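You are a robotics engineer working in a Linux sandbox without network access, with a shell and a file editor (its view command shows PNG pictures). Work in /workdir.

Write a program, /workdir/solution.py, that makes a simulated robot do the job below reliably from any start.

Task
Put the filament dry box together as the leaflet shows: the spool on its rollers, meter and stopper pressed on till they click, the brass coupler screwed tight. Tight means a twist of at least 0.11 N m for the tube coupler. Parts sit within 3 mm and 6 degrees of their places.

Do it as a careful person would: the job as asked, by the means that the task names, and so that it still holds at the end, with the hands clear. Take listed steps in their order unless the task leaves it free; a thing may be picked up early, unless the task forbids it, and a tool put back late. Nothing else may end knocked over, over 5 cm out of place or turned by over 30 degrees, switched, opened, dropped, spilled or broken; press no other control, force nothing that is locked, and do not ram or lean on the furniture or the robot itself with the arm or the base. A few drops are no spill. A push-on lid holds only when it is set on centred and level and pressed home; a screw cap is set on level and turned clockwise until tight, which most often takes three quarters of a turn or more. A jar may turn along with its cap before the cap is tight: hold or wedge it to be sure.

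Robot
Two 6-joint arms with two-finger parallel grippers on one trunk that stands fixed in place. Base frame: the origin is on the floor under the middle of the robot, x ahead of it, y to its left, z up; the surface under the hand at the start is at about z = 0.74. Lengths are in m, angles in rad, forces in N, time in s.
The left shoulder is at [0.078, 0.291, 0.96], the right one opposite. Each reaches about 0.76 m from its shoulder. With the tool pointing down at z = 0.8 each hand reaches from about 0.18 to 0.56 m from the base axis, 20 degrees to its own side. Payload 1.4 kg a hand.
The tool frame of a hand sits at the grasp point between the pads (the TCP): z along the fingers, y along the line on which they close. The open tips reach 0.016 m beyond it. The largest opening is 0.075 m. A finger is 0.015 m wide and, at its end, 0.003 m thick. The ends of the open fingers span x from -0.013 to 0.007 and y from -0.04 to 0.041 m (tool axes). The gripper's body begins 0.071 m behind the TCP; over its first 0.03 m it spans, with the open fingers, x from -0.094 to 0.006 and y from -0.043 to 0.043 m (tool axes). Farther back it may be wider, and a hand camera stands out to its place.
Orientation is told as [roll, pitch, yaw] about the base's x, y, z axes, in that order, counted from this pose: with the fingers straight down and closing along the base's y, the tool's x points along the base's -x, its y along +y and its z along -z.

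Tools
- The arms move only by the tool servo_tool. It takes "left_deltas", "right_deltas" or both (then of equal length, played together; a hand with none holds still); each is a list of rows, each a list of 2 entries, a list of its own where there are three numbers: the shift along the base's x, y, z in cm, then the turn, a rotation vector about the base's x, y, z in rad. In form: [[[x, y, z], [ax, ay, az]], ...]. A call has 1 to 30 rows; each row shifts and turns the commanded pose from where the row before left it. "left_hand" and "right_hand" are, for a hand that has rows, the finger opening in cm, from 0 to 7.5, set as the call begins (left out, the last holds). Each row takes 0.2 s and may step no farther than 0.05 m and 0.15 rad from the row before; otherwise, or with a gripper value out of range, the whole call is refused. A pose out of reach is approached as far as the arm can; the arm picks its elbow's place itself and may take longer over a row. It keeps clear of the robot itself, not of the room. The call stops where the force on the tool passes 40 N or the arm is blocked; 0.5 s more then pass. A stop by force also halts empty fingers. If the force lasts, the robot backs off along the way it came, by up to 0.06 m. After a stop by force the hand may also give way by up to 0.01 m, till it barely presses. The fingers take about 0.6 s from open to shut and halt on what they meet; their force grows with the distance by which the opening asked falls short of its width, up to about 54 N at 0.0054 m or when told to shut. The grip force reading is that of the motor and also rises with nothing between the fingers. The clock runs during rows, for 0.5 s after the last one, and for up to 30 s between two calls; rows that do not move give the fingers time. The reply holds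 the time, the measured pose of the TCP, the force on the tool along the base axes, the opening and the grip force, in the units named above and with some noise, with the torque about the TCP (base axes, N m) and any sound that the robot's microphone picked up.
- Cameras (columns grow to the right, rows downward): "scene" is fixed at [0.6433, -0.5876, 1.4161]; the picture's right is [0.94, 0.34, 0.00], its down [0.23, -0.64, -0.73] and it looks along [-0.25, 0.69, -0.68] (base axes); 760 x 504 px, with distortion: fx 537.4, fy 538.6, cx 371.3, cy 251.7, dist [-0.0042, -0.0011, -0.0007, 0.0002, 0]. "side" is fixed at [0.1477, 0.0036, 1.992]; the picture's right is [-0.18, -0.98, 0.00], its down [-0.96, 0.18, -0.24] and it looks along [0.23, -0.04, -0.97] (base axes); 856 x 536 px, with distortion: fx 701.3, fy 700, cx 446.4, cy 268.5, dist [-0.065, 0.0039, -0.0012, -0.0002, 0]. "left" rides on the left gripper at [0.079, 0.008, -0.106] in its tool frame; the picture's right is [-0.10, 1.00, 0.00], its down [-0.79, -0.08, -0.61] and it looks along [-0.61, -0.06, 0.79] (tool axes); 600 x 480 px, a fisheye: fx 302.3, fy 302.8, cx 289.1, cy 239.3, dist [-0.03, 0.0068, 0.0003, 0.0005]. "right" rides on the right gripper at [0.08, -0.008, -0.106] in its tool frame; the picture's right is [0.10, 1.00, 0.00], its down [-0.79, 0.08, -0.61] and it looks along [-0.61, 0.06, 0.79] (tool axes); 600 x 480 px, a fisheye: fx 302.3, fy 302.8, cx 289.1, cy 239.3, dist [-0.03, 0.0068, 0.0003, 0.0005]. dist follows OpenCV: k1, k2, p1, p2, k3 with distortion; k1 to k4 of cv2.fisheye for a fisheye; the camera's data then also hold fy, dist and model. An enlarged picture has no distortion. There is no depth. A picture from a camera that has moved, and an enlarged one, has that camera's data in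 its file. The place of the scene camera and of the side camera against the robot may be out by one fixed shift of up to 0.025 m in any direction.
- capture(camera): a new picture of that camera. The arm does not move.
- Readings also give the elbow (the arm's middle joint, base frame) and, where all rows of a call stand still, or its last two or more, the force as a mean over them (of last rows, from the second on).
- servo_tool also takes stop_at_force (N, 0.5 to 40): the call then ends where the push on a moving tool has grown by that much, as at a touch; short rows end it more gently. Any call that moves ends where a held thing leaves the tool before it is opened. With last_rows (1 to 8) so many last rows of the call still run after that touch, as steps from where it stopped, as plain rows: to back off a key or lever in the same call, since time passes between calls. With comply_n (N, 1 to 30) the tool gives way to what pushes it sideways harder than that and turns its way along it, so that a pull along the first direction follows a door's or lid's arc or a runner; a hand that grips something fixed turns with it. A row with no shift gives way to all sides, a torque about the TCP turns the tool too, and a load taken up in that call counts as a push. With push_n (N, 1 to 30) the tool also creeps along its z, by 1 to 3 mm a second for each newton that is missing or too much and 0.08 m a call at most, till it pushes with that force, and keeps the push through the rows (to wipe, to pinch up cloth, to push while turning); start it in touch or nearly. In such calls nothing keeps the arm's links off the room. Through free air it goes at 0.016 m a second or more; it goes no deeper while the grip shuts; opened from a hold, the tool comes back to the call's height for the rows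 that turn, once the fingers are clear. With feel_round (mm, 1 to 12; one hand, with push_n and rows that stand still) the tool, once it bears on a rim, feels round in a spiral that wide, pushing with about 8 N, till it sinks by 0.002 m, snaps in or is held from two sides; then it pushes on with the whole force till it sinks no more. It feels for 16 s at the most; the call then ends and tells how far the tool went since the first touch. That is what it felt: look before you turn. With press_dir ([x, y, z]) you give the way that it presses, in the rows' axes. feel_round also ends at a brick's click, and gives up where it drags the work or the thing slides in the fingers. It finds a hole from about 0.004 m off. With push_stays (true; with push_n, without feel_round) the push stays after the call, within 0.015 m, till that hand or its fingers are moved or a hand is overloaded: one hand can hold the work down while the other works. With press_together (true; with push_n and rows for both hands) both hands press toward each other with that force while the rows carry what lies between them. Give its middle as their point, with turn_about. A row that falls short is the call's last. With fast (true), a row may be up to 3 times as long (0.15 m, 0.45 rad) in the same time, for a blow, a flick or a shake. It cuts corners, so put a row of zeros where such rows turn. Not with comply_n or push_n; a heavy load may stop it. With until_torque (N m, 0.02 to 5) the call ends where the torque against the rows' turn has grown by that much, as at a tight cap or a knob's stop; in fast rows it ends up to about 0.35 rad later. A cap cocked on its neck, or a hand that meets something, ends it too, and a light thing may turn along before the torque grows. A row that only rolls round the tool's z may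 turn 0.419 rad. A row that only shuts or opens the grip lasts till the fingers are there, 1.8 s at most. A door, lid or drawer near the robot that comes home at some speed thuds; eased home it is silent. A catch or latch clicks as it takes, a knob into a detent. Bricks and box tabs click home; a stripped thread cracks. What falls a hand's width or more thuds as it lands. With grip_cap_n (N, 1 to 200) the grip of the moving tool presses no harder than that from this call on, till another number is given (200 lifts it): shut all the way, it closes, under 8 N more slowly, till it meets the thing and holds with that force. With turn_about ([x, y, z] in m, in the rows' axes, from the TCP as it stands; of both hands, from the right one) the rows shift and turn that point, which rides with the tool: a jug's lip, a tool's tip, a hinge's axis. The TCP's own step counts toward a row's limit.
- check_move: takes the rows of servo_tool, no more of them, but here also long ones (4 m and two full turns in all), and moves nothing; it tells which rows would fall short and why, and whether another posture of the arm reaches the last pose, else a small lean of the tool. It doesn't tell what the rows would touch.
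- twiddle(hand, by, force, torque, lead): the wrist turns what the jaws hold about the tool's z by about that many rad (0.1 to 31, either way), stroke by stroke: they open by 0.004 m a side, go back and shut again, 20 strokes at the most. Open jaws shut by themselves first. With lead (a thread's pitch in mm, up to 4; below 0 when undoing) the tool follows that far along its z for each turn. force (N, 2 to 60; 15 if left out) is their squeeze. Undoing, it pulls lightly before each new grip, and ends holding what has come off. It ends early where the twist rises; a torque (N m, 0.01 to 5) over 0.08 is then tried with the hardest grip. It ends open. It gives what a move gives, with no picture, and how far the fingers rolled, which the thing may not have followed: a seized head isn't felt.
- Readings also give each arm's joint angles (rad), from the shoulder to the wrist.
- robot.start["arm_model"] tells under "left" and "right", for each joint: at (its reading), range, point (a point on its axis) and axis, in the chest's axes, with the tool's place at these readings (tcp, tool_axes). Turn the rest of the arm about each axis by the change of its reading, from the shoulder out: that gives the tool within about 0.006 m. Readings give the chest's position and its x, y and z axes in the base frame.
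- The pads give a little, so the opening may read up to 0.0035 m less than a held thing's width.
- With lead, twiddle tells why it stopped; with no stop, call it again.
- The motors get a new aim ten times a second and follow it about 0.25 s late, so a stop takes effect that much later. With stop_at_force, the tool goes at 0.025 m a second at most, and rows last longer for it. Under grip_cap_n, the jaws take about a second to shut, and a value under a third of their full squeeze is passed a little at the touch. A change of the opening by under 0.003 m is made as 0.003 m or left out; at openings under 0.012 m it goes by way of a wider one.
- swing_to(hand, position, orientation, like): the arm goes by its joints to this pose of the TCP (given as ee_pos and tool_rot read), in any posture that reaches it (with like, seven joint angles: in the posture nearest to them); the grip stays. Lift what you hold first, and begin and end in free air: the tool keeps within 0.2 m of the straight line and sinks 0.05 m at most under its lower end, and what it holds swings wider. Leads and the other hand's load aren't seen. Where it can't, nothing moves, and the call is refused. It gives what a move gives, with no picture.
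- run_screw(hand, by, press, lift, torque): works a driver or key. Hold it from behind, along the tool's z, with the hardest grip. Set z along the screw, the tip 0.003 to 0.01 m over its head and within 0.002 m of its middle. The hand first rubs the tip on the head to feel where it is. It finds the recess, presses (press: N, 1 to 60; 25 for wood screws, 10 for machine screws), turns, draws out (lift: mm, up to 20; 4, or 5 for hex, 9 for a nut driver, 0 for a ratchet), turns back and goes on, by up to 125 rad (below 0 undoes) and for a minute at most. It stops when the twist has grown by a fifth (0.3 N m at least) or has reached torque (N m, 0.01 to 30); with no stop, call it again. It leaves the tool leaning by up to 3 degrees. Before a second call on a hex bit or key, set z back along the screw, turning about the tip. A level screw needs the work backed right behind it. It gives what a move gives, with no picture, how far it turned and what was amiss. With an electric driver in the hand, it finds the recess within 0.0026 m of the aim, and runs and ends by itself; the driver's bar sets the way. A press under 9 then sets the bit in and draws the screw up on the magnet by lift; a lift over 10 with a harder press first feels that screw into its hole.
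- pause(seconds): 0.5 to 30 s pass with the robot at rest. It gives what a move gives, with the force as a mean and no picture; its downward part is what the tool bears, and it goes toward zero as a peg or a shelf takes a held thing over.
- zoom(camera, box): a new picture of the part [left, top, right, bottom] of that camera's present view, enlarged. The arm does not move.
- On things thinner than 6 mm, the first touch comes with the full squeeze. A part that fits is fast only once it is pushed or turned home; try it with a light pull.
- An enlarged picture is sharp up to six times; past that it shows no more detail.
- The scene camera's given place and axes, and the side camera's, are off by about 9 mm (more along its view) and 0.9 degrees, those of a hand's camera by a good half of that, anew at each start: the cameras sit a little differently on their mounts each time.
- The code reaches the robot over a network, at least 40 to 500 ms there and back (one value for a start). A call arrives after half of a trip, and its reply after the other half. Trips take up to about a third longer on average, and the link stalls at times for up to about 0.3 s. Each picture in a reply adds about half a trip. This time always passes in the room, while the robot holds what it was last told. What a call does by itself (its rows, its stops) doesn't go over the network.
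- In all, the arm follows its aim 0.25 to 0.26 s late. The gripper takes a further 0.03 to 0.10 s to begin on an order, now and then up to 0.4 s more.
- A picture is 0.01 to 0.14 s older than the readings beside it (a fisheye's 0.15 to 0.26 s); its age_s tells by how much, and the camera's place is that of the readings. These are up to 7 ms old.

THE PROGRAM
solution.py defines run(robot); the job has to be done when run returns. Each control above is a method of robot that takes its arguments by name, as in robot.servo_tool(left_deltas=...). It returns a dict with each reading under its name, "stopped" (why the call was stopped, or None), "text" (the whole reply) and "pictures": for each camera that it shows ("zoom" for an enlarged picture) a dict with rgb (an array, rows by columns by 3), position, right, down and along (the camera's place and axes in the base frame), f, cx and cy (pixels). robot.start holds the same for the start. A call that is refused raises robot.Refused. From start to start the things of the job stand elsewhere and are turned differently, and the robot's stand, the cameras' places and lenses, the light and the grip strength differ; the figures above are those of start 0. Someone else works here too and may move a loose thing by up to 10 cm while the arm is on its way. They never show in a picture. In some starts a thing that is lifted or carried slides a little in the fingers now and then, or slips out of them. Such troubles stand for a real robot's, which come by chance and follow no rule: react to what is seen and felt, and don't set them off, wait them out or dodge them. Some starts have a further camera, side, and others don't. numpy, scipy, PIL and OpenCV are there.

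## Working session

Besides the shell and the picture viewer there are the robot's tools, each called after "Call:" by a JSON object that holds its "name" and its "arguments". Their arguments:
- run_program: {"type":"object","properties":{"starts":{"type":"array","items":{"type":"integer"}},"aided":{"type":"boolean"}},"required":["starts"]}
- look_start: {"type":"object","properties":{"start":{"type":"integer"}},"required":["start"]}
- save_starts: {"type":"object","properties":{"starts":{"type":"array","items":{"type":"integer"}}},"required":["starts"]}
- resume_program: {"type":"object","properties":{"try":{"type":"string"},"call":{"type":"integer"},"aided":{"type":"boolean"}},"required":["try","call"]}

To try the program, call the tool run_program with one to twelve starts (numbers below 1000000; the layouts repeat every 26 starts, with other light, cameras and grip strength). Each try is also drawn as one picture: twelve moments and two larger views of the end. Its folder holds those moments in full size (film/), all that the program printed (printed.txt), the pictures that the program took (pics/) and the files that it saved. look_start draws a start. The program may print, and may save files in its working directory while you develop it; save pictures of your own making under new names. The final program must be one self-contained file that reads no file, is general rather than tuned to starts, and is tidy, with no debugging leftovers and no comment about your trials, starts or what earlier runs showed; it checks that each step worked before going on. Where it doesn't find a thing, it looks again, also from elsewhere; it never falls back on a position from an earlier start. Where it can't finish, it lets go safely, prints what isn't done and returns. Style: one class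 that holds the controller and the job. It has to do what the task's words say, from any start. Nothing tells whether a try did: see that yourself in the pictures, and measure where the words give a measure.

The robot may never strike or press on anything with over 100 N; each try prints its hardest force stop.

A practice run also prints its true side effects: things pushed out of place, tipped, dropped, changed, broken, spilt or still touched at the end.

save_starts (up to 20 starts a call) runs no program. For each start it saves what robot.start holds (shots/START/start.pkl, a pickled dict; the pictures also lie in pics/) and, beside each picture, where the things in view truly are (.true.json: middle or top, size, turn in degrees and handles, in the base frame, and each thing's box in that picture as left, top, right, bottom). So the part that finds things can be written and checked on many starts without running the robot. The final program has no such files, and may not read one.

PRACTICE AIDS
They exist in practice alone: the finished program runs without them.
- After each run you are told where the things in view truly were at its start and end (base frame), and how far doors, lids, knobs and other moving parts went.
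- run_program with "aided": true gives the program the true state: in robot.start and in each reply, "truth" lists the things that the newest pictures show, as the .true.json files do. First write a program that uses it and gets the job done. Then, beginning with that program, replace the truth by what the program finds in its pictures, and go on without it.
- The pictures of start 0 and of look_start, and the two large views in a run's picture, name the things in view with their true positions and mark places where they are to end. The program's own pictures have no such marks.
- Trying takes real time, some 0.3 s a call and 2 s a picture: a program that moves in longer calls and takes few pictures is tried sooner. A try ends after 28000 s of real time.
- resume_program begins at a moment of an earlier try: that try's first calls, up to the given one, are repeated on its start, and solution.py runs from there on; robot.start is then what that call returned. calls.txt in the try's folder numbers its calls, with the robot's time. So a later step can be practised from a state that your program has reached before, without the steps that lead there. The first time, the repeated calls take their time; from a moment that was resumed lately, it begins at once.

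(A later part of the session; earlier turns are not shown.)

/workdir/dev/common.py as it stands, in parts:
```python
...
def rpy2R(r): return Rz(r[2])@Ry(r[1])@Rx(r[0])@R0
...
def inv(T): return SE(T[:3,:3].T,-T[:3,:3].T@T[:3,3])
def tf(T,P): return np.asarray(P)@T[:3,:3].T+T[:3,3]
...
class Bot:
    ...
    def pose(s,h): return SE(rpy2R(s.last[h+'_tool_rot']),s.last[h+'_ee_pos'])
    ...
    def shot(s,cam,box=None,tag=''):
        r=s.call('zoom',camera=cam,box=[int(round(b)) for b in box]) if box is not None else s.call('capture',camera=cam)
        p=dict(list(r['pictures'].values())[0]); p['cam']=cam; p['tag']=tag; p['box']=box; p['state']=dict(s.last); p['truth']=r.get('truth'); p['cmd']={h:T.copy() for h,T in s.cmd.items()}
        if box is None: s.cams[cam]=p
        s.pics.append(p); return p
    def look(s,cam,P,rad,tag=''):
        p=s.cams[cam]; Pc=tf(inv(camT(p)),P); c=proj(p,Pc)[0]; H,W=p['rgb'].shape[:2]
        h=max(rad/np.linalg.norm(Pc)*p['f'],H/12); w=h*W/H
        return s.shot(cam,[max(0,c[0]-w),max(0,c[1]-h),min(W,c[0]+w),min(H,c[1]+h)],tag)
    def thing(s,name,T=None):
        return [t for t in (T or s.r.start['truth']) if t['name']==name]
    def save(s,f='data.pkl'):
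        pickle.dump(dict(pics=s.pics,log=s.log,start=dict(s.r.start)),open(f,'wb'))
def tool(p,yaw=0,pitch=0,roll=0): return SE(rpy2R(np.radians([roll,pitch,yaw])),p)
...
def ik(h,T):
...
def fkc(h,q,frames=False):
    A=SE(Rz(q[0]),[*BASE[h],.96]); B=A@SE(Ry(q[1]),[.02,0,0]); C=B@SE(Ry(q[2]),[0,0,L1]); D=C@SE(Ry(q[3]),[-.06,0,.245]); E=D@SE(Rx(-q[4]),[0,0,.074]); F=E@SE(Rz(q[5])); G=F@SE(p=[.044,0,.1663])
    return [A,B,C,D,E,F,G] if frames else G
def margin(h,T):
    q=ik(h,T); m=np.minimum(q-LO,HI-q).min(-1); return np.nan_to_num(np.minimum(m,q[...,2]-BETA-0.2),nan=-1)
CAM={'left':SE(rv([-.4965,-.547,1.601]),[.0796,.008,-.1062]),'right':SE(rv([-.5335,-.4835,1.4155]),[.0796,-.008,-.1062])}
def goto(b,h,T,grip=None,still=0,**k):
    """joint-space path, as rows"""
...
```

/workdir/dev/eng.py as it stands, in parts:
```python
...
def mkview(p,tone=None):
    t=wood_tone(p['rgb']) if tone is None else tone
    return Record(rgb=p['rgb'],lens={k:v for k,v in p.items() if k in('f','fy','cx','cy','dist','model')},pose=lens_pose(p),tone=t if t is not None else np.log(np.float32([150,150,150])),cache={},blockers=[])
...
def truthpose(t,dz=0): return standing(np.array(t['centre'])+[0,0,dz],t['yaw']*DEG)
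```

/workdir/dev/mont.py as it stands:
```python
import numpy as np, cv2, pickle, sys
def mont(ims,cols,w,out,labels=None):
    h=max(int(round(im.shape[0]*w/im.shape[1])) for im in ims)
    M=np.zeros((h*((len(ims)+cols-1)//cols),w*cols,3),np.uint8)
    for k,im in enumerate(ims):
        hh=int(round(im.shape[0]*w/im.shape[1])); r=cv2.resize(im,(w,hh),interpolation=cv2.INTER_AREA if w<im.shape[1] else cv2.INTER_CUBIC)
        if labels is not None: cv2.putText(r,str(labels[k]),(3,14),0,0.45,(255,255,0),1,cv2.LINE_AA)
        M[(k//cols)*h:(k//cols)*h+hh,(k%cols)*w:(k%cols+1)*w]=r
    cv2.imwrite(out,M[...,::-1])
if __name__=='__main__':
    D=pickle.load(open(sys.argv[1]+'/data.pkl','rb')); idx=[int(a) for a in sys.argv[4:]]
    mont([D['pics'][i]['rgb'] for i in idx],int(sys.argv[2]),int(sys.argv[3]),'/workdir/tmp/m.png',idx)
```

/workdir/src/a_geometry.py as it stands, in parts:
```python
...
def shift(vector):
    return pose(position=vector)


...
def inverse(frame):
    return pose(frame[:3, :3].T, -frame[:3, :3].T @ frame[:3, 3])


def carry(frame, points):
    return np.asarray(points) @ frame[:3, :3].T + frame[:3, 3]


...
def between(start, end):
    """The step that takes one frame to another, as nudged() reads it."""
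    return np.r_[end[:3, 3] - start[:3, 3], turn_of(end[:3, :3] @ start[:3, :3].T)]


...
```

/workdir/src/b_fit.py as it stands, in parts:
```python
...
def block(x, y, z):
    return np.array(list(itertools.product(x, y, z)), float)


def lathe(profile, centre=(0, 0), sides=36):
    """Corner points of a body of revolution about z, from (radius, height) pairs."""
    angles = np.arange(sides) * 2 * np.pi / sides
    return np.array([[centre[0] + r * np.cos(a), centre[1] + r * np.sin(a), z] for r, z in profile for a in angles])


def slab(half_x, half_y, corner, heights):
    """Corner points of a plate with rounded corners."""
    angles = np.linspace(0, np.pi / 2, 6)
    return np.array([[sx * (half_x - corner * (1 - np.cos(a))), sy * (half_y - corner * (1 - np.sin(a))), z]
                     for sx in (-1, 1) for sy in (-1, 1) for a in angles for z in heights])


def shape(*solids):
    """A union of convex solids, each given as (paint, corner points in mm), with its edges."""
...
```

View /workdir/tmp/m.png

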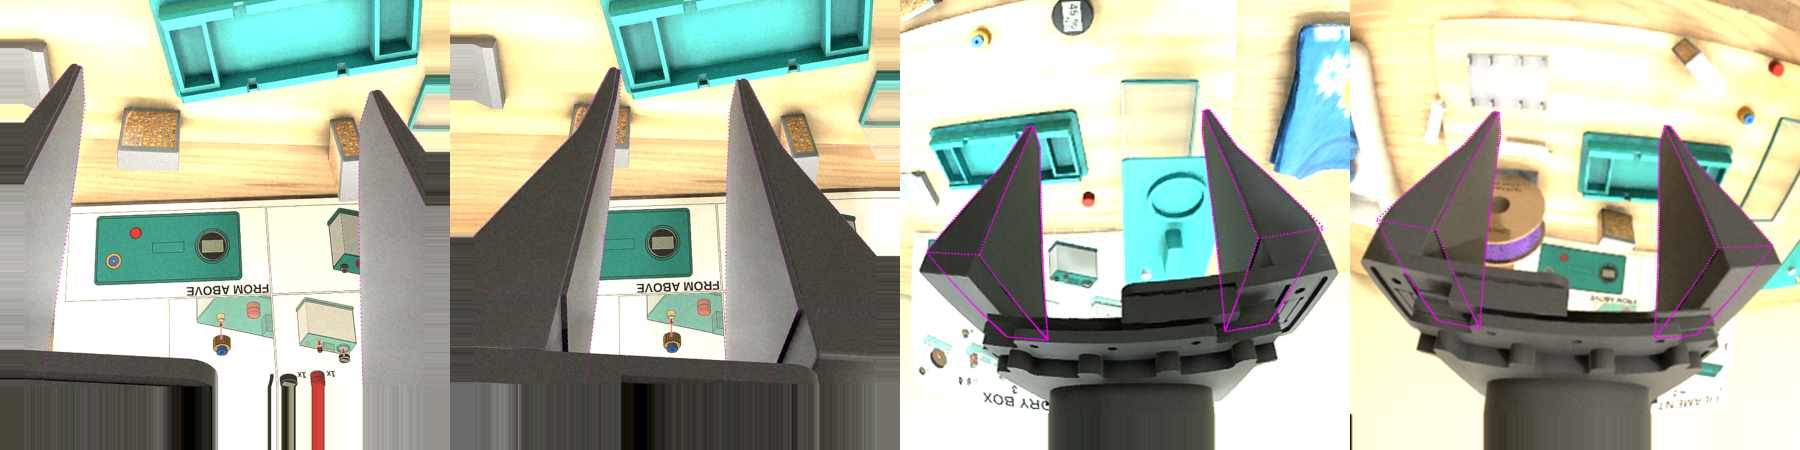

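```bash
cd /workdir; cat > src/c_models.py <<'E'

# ---------------------------------------------------------------- the kit and the gripper (mm)

def base_shape():
    solids = [("teal", slab(102, 48, 6, (0, 7)))]
    for s in (-1, 1):
        for x0, x1, c0, c1 in ((-95, -39.4, 2, 1.5), (-32.6, 32.6, 1.5, 1.5), (39.4, 95, 1.5, 2)):
            solids.append(("teal", np.r_[block((x0, x1), (s * 31, s * 40), (1, 25)),
                                         block((x0 + c0, x1 - c1), (s * 31, s * 38), (28.8,))]))
        solids += [("teal", block((-95, 95), (s * 31, s * 40), (1, 19))),
                   ("teal", block((-95, 95), (s * 38, s * 40), (1, 24.9))),
                   ("teal", block((s * 62, s * 65.5), (-31, 31), (1, 23.7))),
                   ("teal", block((s * 90.5, s * 94), (-31, 31), (1, 23.7)))]
        solids += [("teal", block((e * 62, e * 94), (s * 26.5, s * 31), (1, 23.7))) for e in (-1, 1)]
    return shape(*solids)


def hood_shape():
    solids = [("teal", slab(99, 44, 4, (140.3, 143))),
              ("teal", np.r_[slab(21.8, 6.8, 2, (142, 165)), slab(20.3, 5.3, 1, (166.8,))]),
              ("white", lathe([(4.9, 142), (4.9, 150.2), (3.9, 151.2)], (46, -22), 20)),
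              ("brass", lathe([(5, 142), (5, 150), (4, 151)], (76, 16), 20))]
    ring = lathe([(20.8, 142), (20.8, 149.3), (24.3, 142), (24.3, 149.3)], (-62, 0), 24).reshape(4, 24, 3)
    solids += [("teal", np.r_[ring[:, k - 1], ring[:, k]]) for k in range(24)]
    for s in (-1, 1):
        solids += [("teal", block((-98.6, 98.6), (s * 41.2, s * 44), (0, 6))),
                   ("teal", block((s * 96.3, s * 98.7), (-43.9, 43.9), (0, 6)))]
    return shape(*solids)


def both_ends(*solids):
    return [(paint, points * [1, 1, s]) for paint, points in solids for s in (-1, 1)]


SHAPES = {
    "base": base_shape(),
    "hood": hood_shape(),
    "roller": shape(("white", lathe([(8, -25), (8, 25)], sides=24)),
                    *both_ends(("white", lathe([(8, 24), (10.5, 26.5), (10.5, 29.6)], sides=24)),
                               ("any", lathe([(2.3, 27), (2.3, 36.5)], sides=16)))),
    "spool": shape(("purple", lathe([(53.7, -19.5), (53.7, 19.5)], sides=48)),
                   *both_ends(("card", lathe([(60, 19.5), (60, 22)], sides=48)),
                              ("black", lathe([(16, 0), (16, 22.05)], sides=24)))),
    "cartridge": shape(("grey", np.r_[slab(11, 25, 2, (-27.8, 27.8)), slab(9.8, 23.8, 1, (-29, 29))]),
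                       ("granule", block((-11.05, 11.05), (-22.5, 22.5), (-23.5, 23.5))),
                       ("granule", block((-8.3, 8.3), (-25.05, 25.05), (-23.5, 23.5)))),
    "meter": shape(("black", lathe([(20.5, -8), (20.5, 7), (19.5, 8)])),
                   ("display", block((-15, 15), (-8.6, 8.6), (0, 8.05)))),
    "stopper": shape(("red", lathe([(8.5, -7.7), (8.5, 6.2), (7, 7.7)])),
                     ("black", lathe([(5, -7.75), (5, 0)], sides=24))),
    "coupler": shape(("brass", lathe([(10.8, -9), (10.8, 2.2)])), ("blue", lathe([(5.9, 0), (5.9, 7)], sides=24)),
                     ("blue", lathe([(6.9, 6.8), (6.9, 9)], sides=24))),
}
FINGER_SECTIONS = ((16, -4.1, 5.3, -0.3, 2), (14.5, -5.5, 6.5, -0.35, 2.5), (-13, -30, 6.8, 0.66, 7.5),
                   (-53.7, -66.1, 6.6, 3.25, 24.8))      # z, back x, front x, inner y, outer y
PALM = shape(("finger", block((-96, 9), (-70, 70), (-85, -50))), ("finger", lathe([(30, -200), (30, -80)], (-44, 0), 12)))


def fingers_shape(opening):
    half = opening / 2 / MM
    solids = []
    for s in (-1, 1):
        cuts = [block((back, front), (s * (half + inner), s * (half + outer)), (z,))
                for z, back, front, inner, outer in FINGER_SECTIONS]
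        solids += [("finger", np.concatenate(cuts[:3])), ("finger", np.concatenate(cuts[2:]))]
    return shape(*solids)

E
cat > solution.py <<'E'
import sys; sys.path.insert(0,'/workdir/dev')
from common import *
GP=np.array([[x,y,z] for x,y,z in [(0,.04,.016),(0,-.04,.016),(-.094,.06,-.045),(-.094,-.06,-.045),(0,.066,-.05),(0,-.066,-.05),(.1,0,-.1),(-.05,.05,-.03),(-.05,-.05,-.03),(-.14,0,-.16)]])
def run(robot):
    b=Bot(robot); rng=np.random.default_rng(1)
    park={'left':tool([0.25,0.5,0.98],yaw=45),'right':tool([0.25,-0.5,0.98],yaw=-45)}
    for h in park: b.shot(h,[190,160,390,360],tag='own')
    for h in park: goto(b,h,park[h])
    for cam in('scene','side'):
        if cam not in b.cams: continue
        T=b.shot(cam)['truth']
        for t in T:
            if t['name']=='sample spool' or (t['name'] in("desiccant cartridge","outlet stopper","clear hood") and t["tilt"]>2): b.look(cam,t['centre'],max(t['size'])*0.55,'odd')
    B=np.array(b.thing('roller base')[0]['centre'])
    for h in park:
        n=0
        while n<22:
            T=tool([rng.uniform(.26,.55),B[1]+rng.uniform(-.2,.2),rng.uniform(.95,1.03)],rng.uniform(-150,150),rng.uniform(-35,8),rng.normal()*12)
            Pc=tf(inv(T@CAM[h]),B); P=tf(T,GP)
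            if margin(h,T)<0.06 or P[:,0].min()<0.2 or P[:,0].max()>B[0]+.14 or not(-.55<Pc[1]/Pc[2]<-.22 and abs(Pc[0]/Pc[2])<.6): continue
            n+=1; goto(b,h,T,still=2); b.shot(h,tag='kin')
        goto(b,h,park[h])
    b.save()
E
```

```text
(no output)
```

Call:
{"name": "run_program", "arguments": {"starts": [1,8,16], "aided": true}}

```text
start 1: the program ran to its end; ended at 216 s after 101 calls; force stops 0; side effects: none; picture: runs/008_start1/film.png
truly, at the start (base frame, m): roller base middle [0.443, 0.008, 0.76], turned -89.0 degrees; spool roller middle [0.35, -0.192, 0.758], turned 84.0 degrees; desiccant cartridge middle [0.535, -0.031, 0.775], turned -39.0 degrees; spool roller middle [0.363, -0.267, 0.756], turned -100.0 degrees; desiccant cartridge middle [0.218, -0.053, 0.751], turned 44.0 degrees; sample spool middle [0.451, -0.317, 0.8], turned 51.0 degrees; clear hood middle [0.464, 0.2, 0.829], turned -4.0 degrees; humidity meter middle [0.282, 0.122, 0.754], turned -3.0 degrees; outlet stopper middle [0.53, 0.104, 0.754], turned -149.0 degrees; tube coupler middle [0.292, 0.019, 0.755], turned -153.0 degrees; roller rest middle [0.34, -0.189, 0.752], turned -90.0 degrees; dry box kit board middle [0.413, 0.008, 0.743], turned -89.0 degrees; spool cradle middle [0.497, -0.182, 0.753], turned -89.0 degrees; folded blue t-shirt middle [0.405, 0.445, 0.771], turned -89.0 degrees; folded blue t-shirt middle [0.415, 0.45, 0.75], turned -91.0 degrees
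truly, at the end (base frame, m): roller base middle [0.443, 0.008, 0.76], turned -89.0 degrees; spool roller middle [0.35, -0.192, 0.758], turned 84.0 degrees; desiccant cartridge middle [0.535, -0.031, 0.775], turned -39.0 degrees; spool roller middle [0.363, -0.267, 0.756], turned -100.0 degrees; desiccant cartridge middle [0.218, -0.053, 0.751], turned 44.0 degrees; sample spool middle [0.451, -0.317, 0.8], turned 51.0 degrees; clear hood middle [0.464, 0.2, 0.829], turned -4.0 degrees; humidity meter middle [0.282, 0.122, 0.754], turned -3.0 degrees; outlet stopper middle [0.53, 0.104, 0.754], turned -149.0 degrees; tube coupler middle [0.292, 0.019, 0.755], turned -153.0 degrees; folded blue t-shirt middle [0.405, 0.445, 0.771], turned -89.0 degrees; blue t-shirt middle [0.438, -0.502, 0.777], its own corners (two of the hem, then the upper outer ends) [[0.414, -0.531, 0.745], [0.425, -0.472, 0.745], [0.408, -0.412, 0.745], [0.484, -0.547, 0.745]], the middle of its top edge [0.452, -0.475, 0.804], 19% lying open; folded blue t-shirt middle [0.415, 0.45, 0.75], turned -91.0 degrees; shirt basket middle [0.43, -0.492, 0.77], turned -90.0 degrees; roller rest middle [0.34, -0.189, 0.752], turned -90.0 degrees

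start 8: the program ran to its end; ended at 198 s after 103 calls; force stops 0; side effects: none; picture: runs/008_start8/film.png
truly, at the start (base frame, m): roller base middle [0.385, -0.045, 0.76], turned -88.0 degrees; spool roller middle [0.343, -0.349, 0.753], turned -151.0 degrees; desiccant cartridge middle [0.474, -0.018, 0.775], turned -100.0 degrees; spool roller middle [0.278, -0.387, 0.751], turned 101.0 degrees; desiccant cartridge middle [0.537, -0.189, 0.762], turned 172.0 degrees; sample spool middle [0.433, -0.364, 0.8], turned -79.0 degrees; clear hood middle [0.352, 0.199, 0.829], turned -175.0 degrees; humidity meter middle [0.195, -0.172, 0.752], turned -43.0 degrees; outlet stopper middle [0.184, 0.027, 0.748], turned 101.0 degrees; tube coupler middle [0.219, 0.211, 0.755], turned -39.0 degrees; roller rest middle [0.284, -0.243, 0.752], turned -88.0 degrees; spool cradle middle [0.44, -0.244, 0.753], turned -88.0 degrees; dry box kit board middle [0.355, -0.046, 0.743], turned -88.0 degrees; folded blue t-shirt middle [0.355, 0.395, 0.771], turned -89.0 degrees; folded blue t-shirt middle [0.365, 0.399, 0.75], turned -91.0 degrees; dry box leaflet middle [0.676, -0.023, 0.873], turned -98.0 degrees
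truly, at the end (base frame, m): roller base middle [0.385, -0.045, 0.76], turned -88.0 degrees; spool roller middle [0.343, -0.349, 0.753], turned -151.0 degrees; desiccant cartridge middle [0.474, -0.018, 0.775], turned -100.0 degrees; spool roller middle [0.278, -0.387, 0.751], turned 101.0 degrees; desiccant cartridge middle [0.537, -0.189, 0.762], turned 172.0 degrees; sample spool middle [0.433, -0.364, 0.8], turned -79.0 degrees; clear hood middle [0.352, 0.199, 0.829], turned -175.0 degrees; humidity meter middle [0.195, -0.172, 0.752], turned -43.0 degrees; outlet stopper middle [0.184, 0.027, 0.748], turned 101.0 degrees; tube coupler middle [0.219, 0.211, 0.755], turned -39.0 degrees; blue t-shirt middle [0.388, -0.552, 0.776], its own corners (two of the hem, then the upper outer ends) [[0.364, -0.58, 0.745], [0.375, -0.521, 0.745], [0.359, -0.462, 0.745], [0.434, -0.598, 0.745]], the middle of its top edge [0.402, -0.526, 0.804], 19% lying open; folded blue t-shirt middle [0.355, 0.395, 0.771], turned -89.0 degrees; shirt basket middle [0.38, -0.543, 0.77], turned -90.0 degrees; folded blue t-shirt middle [0.365, 0.399, 0.75], turned -91.0 degrees; roller rest middle [0.284, -0.243, 0.752], turned -88.0 degrees; spool cradle middle [0.44, -0.244, 0.753], turned -88.0 degrees

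start 16: the program ran to its end; ended at 220 s after 101 calls; force stops 0; side effects: none; picture: runs/008_start16/film.png
truly, at the start (base frame, m): roller base middle [0.475, -0.106, 0.76], turned -89.0 degrees; spool roller middle [0.372, -0.274, 0.759], turned -89.0 degrees; desiccant cartridge middle [0.344, -0.153, 0.775], turned 2.0 degrees; spool roller middle [0.369, -0.411, 0.754], turned 160.0 degrees; desiccant cartridge middle [0.323, -0.009, 0.775], turned 170.0 degrees; sample spool middle [0.561, -0.437, 0.795], turned 13.0 degrees; clear hood middle [0.466, 0.099, 0.829], turned 1.0 degrees; humidity meter middle [0.57, -0.157, 0.754], turned 127.0 degrees; outlet stopper middle [0.606, -0.048, 0.748], turned 92.0 degrees; tube coupler middle [0.297, -0.126, 0.755], turned -143.0 degrees; roller rest middle [0.373, -0.303, 0.752], turned -89.0 degrees; blue t-shirt middle [0.488, -0.602, 0.776], its own corners (two of the hem, then the upper outer ends) [[0.464, -0.63, 0.745], [0.475, -0.571, 0.745], [0.459, -0.512, 0.745], [0.534, -0.647, 0.745]], the middle of its top edge [0.502, -0.576, 0.804], 19% lying open; shirt basket middle [0.48, -0.592, 0.77], turned -90.0 degrees; dry box kit board middle [0.445, -0.106, 0.743], turned -89.0 degrees; spool cradle middle [0.529, -0.305, 0.753], turned -89.0 degrees; folded blue t-shirt middle [0.455, 0.345, 0.771], turned -89.0 degrees
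truly, at the end (base frame, m): roller base middle [0.475, -0.106, 0.76], turned -89.0 degrees; spool roller middle [0.372, -0.274, 0.759], turned -89.0 degrees; desiccant cartridge middle [0.344, -0.153, 0.775], turned 2.0 degrees; spool roller middle [0.369, -0.411, 0.754], turned 160.0 degrees; desiccant cartridge middle [0.323, -0.009, 0.775], turned 170.0 degrees; sample spool middle [0.561, -0.437, 0.795], turned 13.0 degrees; clear hood middle [0.466, 0.099, 0.829], turned 1.0 degrees; humidity meter middle [0.57, -0.157, 0.754], turned 127.0 degrees; outlet stopper middle [0.606, -0.048, 0.748], turned 92.0 degrees; tube coupler middle [0.297, -0.126, 0.755], turned -143.0 degrees; blue t-shirt middle [0.488, -0.602, 0.776], its own corners (two of the hem, then the upper outer ends) [[0.464, -0.63, 0.745], [0.475, -0.571, 0.745], [0.459, -0.512, 0.745], [0.534, -0.647, 0.745]], the middle of its top edge [0.502, -0.576, 0.804], 19% lying open; folded blue t-shirt middle [0.455, 0.345, 0.771], turned -89.0 degrees; roller rest middle [0.373, -0.303, 0.752], turned -89.0 degrees; shirt basket middle [0.48, -0.592, 0.77], turned -90.0 degrees; folded blue t-shirt middle [0.465, 0.35, 0.75], turned -91.0 degrees; spool cradle middle [0.529, -0.305, 0.753], turned -89.0 degrees
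```

```bash
cd /workdir; ls runs | tail -3
```

```text
008_start1
008_start16
008_start8
```

```bash
cd /workdir
cat > /tmp/m.py <<'E'
import sys; sys.path.insert(0,'/workdir/dev')
from eng import *
import common as C
out={}; ims=[]
for st in (1,8,16):
    D=pickle.load(open(f'runs/008_start{st}/data.pkl','rb')); t=[t for t in D['start']['truth'] if t['name']=='roller base'][0]; B=truthpose(t,-.0145); B[2,3]=.746
    ims+=[p['rgb'] for p in D['pics'] if p['tag']=='odd']
    corr={}
    for p in D['pics']:
        h=p['cam']
        if h not in('left','right'): continue
        T=pose(C.rpy2R(p['state'][h+'_tool_rot']),p['state'][h+'_ee_pos']); v=mkview(p)
        if p['tag']=='own':
            v.pose=inverse(T)@v.pose; v.blockers=[(PALM,np.eye(4))]; r=fit(fingers_shape(.075),np.eye(4),[v],[.006]*3+[.006]*3,(14,10,6,4,2,1,.7)); corr[h]=inverse(r.pose); print(st,h,between(np.eye(4),r.pose)*[1e3,1e3,1e3,57,57,57],r.support)
        if p['tag']=='kin':
            v.pose=T@corr[h]@inverse(T)@v.pose; v.blockers=[(PALM,T),(fingers_shape(.075),T)]
            rs=[fit(SHAPES['base'],shift(d)@B,[v],[.03]*3+[.1]*3,(30,20,12,8,5,3,2,1,1)) for d in [np.zeros(3),X*.02,-X*.02,Y*.02,-Y*.02]]
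            r=max(rs,key=lambda r:r.support)
            if r.support>.4 and r.seen>.15: out.setdefault((st,h),[]).append((T,B@inverse(r.pose)@T,p['cmd'][h],r.support,p['state']))
pickle.dump(out,open('tmp/kin.pkl','wb'))
for k,v in out.items():
    E=np.array([between(a[0],a[1])*[1e3,1e3,1e3,57.3,57.3,57.3] for a in v]); print(k,len(v),'mean',E.mean(0),'sd',E.std(0))
mont(ims,4,450,'tmp/m.png',range(len(ims)))
E
python3 /tmp/m.py
```

```text
1 left [-3.251 -6.173 -0.358  0.492 -0.016 -0.091] 0.6127556
1 right [-6.478  2.586  6.809  0.218 -0.181  0.007] 0.58749235
8 left [ 4.594  6.31  -2.875 -0.085  0.087  0.018] 0.58723396
8 right [-5.536 -2.735  1.375  0.158  0.03  -0.061] 0.7458442
16 left [-5.77   2.314 -0.209  0.158  0.005  0.182] 0.6078912
16 right [ 0.384  4.35   6.165  0.261  0.296 -0.03 ] 0.7235576
(1, 'left') 22 mean [ 0.727  7.34  -4.924  1.754  1.818  2.014] sd [2.459 2.316 2.868 0.806 0.512 0.253]
(1, 'right') 22 mean [-1.608  2.686  5.     0.344 -1.929 -0.005] sd [1.538 1.859 1.481 0.533 0.233 0.232]
(8, 'left') 22 mean [ 0.398  0.834 -0.579  2.085 -2.65  -0.001] sd [1.444 1.206 1.845 0.438 0.389 0.479]
(8, 'right') 22 mean [-1.681  1.797  2.244  2.16  -0.227  0.681] sd [1.666 1.497 2.043 0.337 0.69  0.418]
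(16, 'left') 20 mean [ 1.196 14.411 -8.333  0.484  5.552  2.398] sd [1.913 2.959 4.067 0.795 0.341 0.599]
(16, 'right') 22 mean [-0.563 -3.632 -0.743  0.187  1.095 -1.66 ] sd [1.669 1.73  1.444 0.529 0.47  0.249]
```

View /workdir/tmp/m.png

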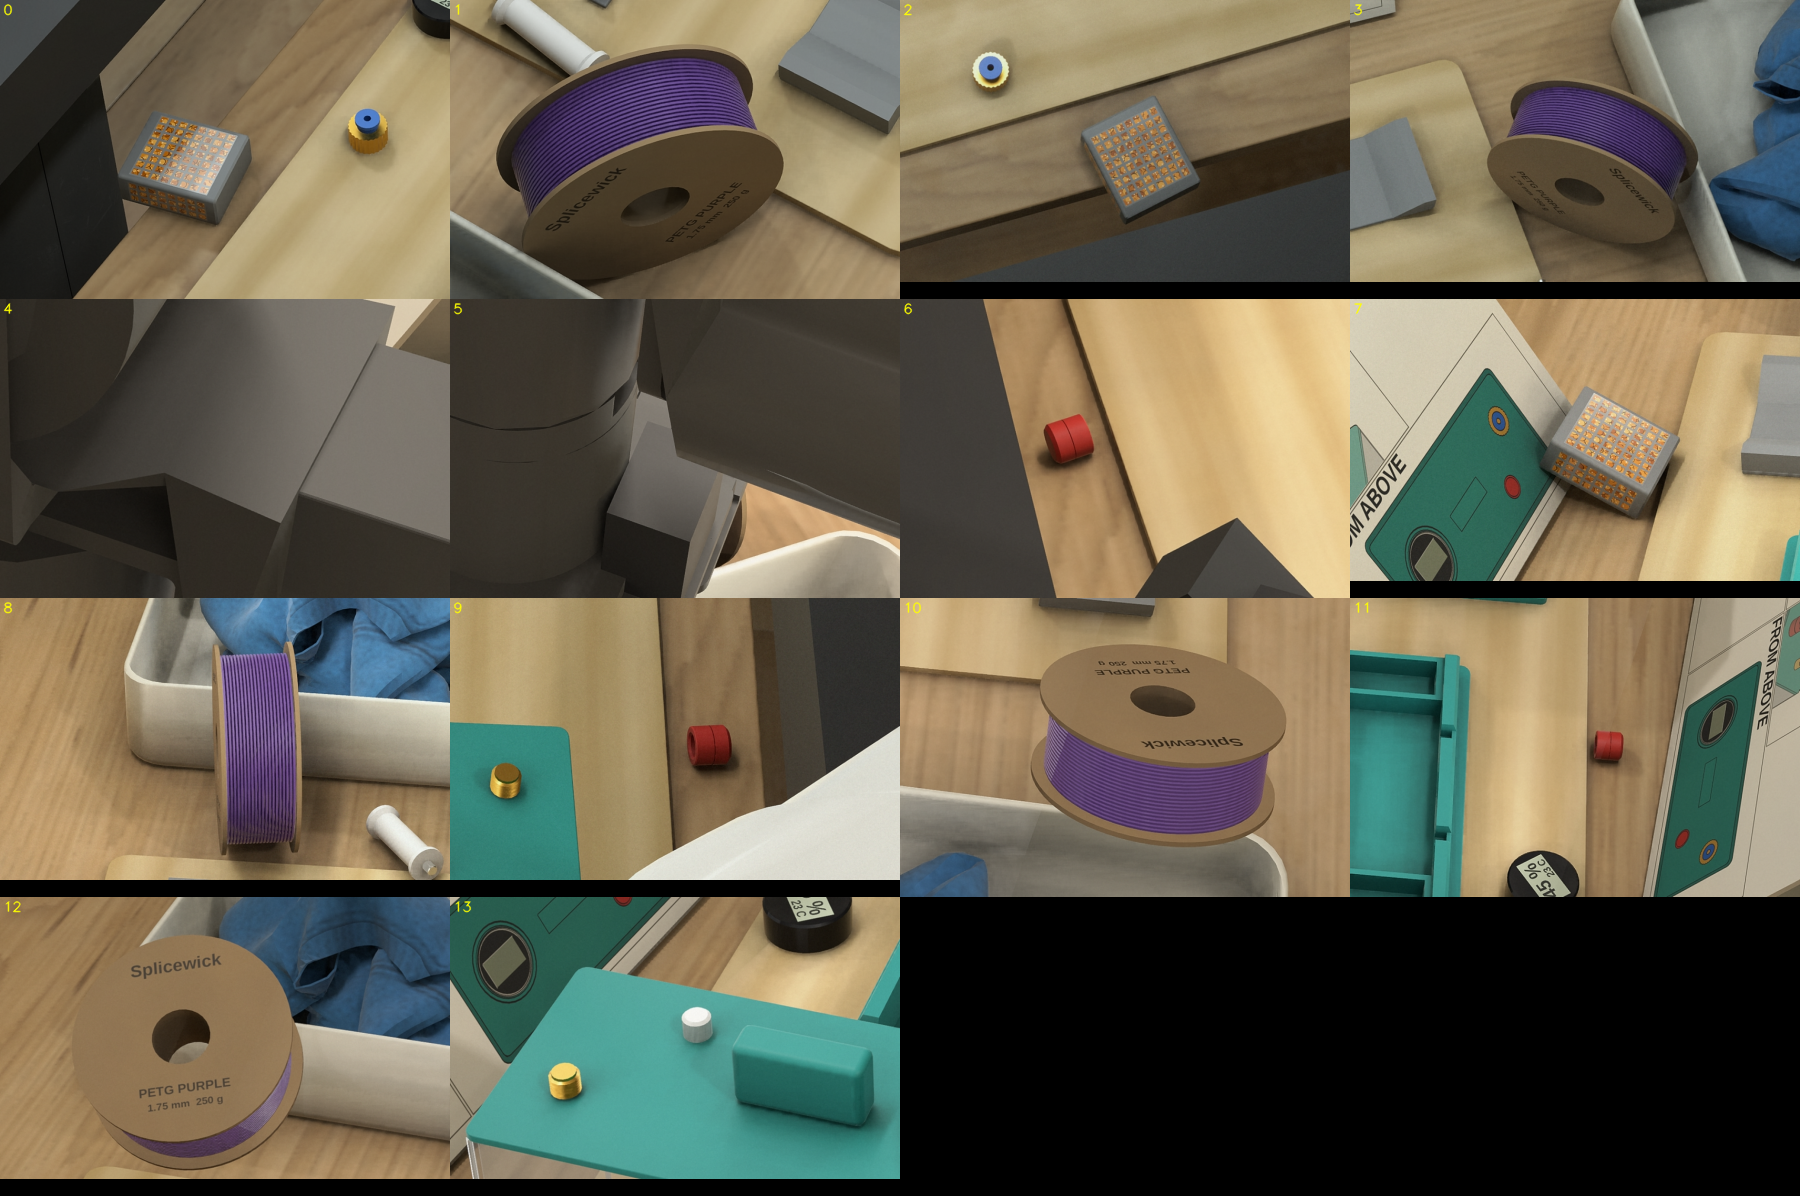

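```bash
cd /workdir; cat > /tmp/n.py <<'E'
import sys; sys.path.insert(0,'/workdir/dev')
from eng import *
import common as C
out=pickle.load(open('tmp/kin.pkl','rb'))
def jac(h,q):
    T=C.fkc(h,q); return np.stack([between(T,C.fkc(h,q+1e-6*e)) for e in np.eye(6)],1)/1e-6
def grav(h,q):
    def U(q):
        F=C.fkc(h,q,True); return 9.81*(1.2*carry(F[1],[0,0,.132])[2]+.9*carry(F[2],[-.05,0,.12])[2]+.45*carry(F[3],[-.04,0,.06])[2]+.4*F[4][2,3]+.7*carry(F[5],[0.01,0,.08])[2])
    return np.array([(U(q+1e-5*e)-U(q))/1e-5 for e in np.eye(6)])
def twist(p): return np.block([[np.eye(3),-np.cross(np.eye(3),p)],[np.zeros((3,3)),np.eye(3)]])
for (st,h),v in out.items():
    res={}
    for name in('off','off+base','off+base+tool','off+base+tool+sag','all+play'):
        A=[];b=[]
        for T,Tt,Tc,sup,state in v:
            q=C.ik(h,T); J=jac(h,q); cols=[J]; sg=[.03]*6
            if name!='off': cols.append(twist(T[:3,3]-[.4,0,.75])); sg+=[.004]*3+[.01]*3
            if 'tool' in name or 'all' in name: cols.append(np.kron(np.eye(2),T[:3,:3])); sg+=[.002]*3+[.01]*3
            if 'sag' in name or 'all' in name: cols.append((J*-grav(h,q))[:,1:5]); sg+=[.003,.003,.02,.02]
            if 'play' in name: cols.append(J*np.tanh((C.ik(h,Tc)-q)/.003)); sg+=[.005]*6
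            W=np.array([1/.0005]*3+[1/.002]*3); A.append(np.concatenate(cols,1)*W[:,None]); b.append(between(T,Tt)*W)
        A=np.concatenate(A);b=np.concatenate(b); x=np.linalg.solve(A.T@A+np.diag(np.array(sg)**-2.),A.T@b); r=((b-A@x).reshape(-1,6)/W)*[1e3,1e3,1e3,57.3,57.3,57.3]
        print(st,h[0],f'{name:18s}',np.round(r.std(0),2), np.round(np.degrees(x[:6]),2) if name in('off','all+play') else '', (np.round(np.degrees(x[18:]),2)) if name=='all+play' else '')
# friction
for st in (1,8,16):
    D=pickle.load(open(f'runs/008_start{st}/data.pkl','rb')); prev={}; L={'left':[],'right':[]}
    for n,k,r in D['log']:
        if 'cmd' in r:
            h,Tc=r['cmd']; qc=C.ik(h,Tc); q=C.ik(h,pose(C.rpy2R(r[h+'_tool_rot']),r[h+'_ee_pos']))
            if h in prev: L[h].append(np.where(abs(qc-prev[h])>.06,(qc-q)*np.sign(qc-prev[h]),np.nan).tolist()+np.sign(qc-prev[h]).tolist())
            prev[h]=qc
    for h in L:
        a=np.array(L[h]); f=lambda s,fn:np.round(1e3*fn(np.where(a[:,6:]==s,a[:,:6],np.nan),axis=0),1)
        print(st,h[0],'+',f(1,np.nanmean),'-',f(-1,np.nanmean),'sd',f(1,np.nanstd),f(-1,np.nanstd))
E
python3 /tmp/n.py
```

```text
1 l off                [1.41 1.91 2.54 0.58 0.18 0.25] [ 0.74  1.32 -0.94  2.09  0.79 -1.19] 
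1 l off+base           [1.22 1.25 2.13 0.5  0.2  0.23]  
1 l off+base+tool      [0.73 1.08 1.96 0.29 0.21 0.24]  
1 l off+base+tool+sag  [0.72 0.95 1.91 0.3  0.19 0.24]  
1 l all+play           [0.65 0.86 1.76 0.27 0.21 0.16] [ 0.61  0.19  0.01  2.93  0.62 -1.73] [ 0.07 -0.02  0.37 -0.04 -0.18 -0.12 -0.08 -0.07 -0.14 -0.05]
1 r off                [1.46 1.6  2.76 0.35 0.29 0.19] [ 0.84 -1.41  0.92 -1.22 -1.    0.59] 
1 r off+base           [1.37 1.35 1.6  0.36 0.24 0.19]  
1 r off+base+tool      [1.05 1.27 1.33 0.26 0.22 0.17]  
1 r off+base+tool+sag  [0.97 1.21 1.02 0.25 0.23 0.17]  
1 r all+play           [0.73 0.78 1.   0.24 0.23 0.14] [ 0.61 -0.84 -1.43 -2.31 -0.82  0.04] [ 0.09  0.43 -0.58  0.72 -0.19 -0.01  0.04 -0.01 -0.06 -0.07]
8 l off                [1.4  1.18 1.64 0.39 0.24 0.25] [-1.24 -0.75  1.1  -1.15  3.48 -0.36] 
8 l off+base           [1.31 1.02 0.9  0.33 0.25 0.2 ]  
8 l off+base+tool      [1.01 1.03 0.9  0.18 0.28 0.18]  
8 l off+base+tool+sag  [1.01 0.95 0.93 0.15 0.19 0.17]  
8 l all+play           [0.63 0.57 0.78 0.15 0.18 0.09] [-0.62 -0.14  0.04 -0.87  2.73  0.04] [ 0.06  0.07  0.55  1.57 -0.18 -0.08 -0.   -0.04 -0.09 -0.15]
8 r off                [1.47 1.72 1.8  0.29 0.24 0.29] [-0.5  -1.13  1.01 -1.06  2.06 -0.81] 
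8 r off+base           [1.3  1.12 0.73 0.28 0.24 0.28]  
8 r off+base+tool      [1.08 1.03 0.8  0.27 0.22 0.27]  
8 r off+base+tool+sag  [1.08 1.04 0.74 0.26 0.2  0.27]  
8 r all+play           [0.91 0.97 0.65 0.23 0.19 0.1 ] [-0.53  0.91  1.05 -1.87  2.07 -0.77] [-0.01 -0.2   0.59 -0.65 -0.17 -0.11 -0.11 -0.05 -0.12 -0.19]
16 l off                [1.17 2.67 2.4  0.51 0.29 0.25] [ 2.77  1.99 -1.75  4.14 -3.35 -0.8 ] 
16 l off+base           [1.22 1.83 1.75 0.32 0.27 0.23]  
16 l off+base+tool      [0.85 1.29 1.68 0.29 0.28 0.22]  
16 l off+base+tool+sag  [0.88 1.09 1.65 0.3  0.22 0.24]  
16 l all+play           [0.61 0.7  1.59 0.29 0.22 0.18] [ 1.8   0.07  0.7   4.11 -3.06 -2.45] [ 0.06 -0.1   0.71  0.9  -0.19 -0.04  0.03  0.03 -0.1  -0.01]
16 r off                [1.5  1.7  1.21 0.33 0.33 0.22] [-0.69  0.45 -0.49  0.93  0.21  1.15] 
16 r off+base           [1.55 1.33 1.12 0.29 0.27 0.21]  
16 r off+base+tool      [0.78 1.2  1.17 0.27 0.2  0.19]  
16 r off+base+tool+sag  [0.72 1.18 1.13 0.21 0.19 0.19]  
16 r all+play           [0.75 0.64 1.1  0.2  0.18 0.13] [-0.49  0.77 -0.11  1.16 -0.06  1.33] [ 0.02 -0.03  0.33  1.41 -0.21  0.02  0.03 -0.06 -0.1  -0.07]
1 l + [ 9.1 19.7 19.4 14.1 13.5 19.4] - [ 5.2 22.6 20.3 17.3 15.7 13.6] sd [2.  5.1 8.6 4.7 2.1 5.1] [3.7 6.9 6.1 6.5 2.4 3.7]
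1 r + [ 5.2 19.4 14.1 12.8 14.1 11. ] - [ 4.8 19.7 20.9 11.8 13.9 13.2] sd [5.2 3.4 2.5 3.4 2.9 3.9] [2.3 4.2 5.4 2.5 3.  3.4]
8 l + [ 4.5 17.8 16.3 14.8 15.5 15.5] - [ 4.5 27.2 16.1 14.9 15.7 13.2] sd [2.2 3.9 4.3 3.7 3.7 3.1] [3.5 5.4 7.1 3.2 3.2 2.9]
8 r + [ 5.9 18.4 14.  14.6 17.8 16.1] - [ 8.5 18.8 18.6 19.1 14.2 16.7] sd [2.7 3.8 4.5 4.1 4.5 4.1] [2.2 4.8 4.7 3.  2.7 2.3]
16 l + [ 8.5 22.2 13.1 14.  13.4 15.3] - [ 5.7 25.6 19.7 17.2 16.4 16.3] sd [1.5 2.5 3.6 3.2 2.7 3.5] [2.2 4.1 5.  3.4 3.2 2.7]
16 r + [ 6.2 22.8 11.8 16.8 15.4 15.2] - [ 4.1 18.8 28.1 14.7 14.2  9.3] sd [3.1 4.4 4.3 4.7 2.6 5.1] [2.1 5.2 7.3 3.3 2.9 2.5]
```

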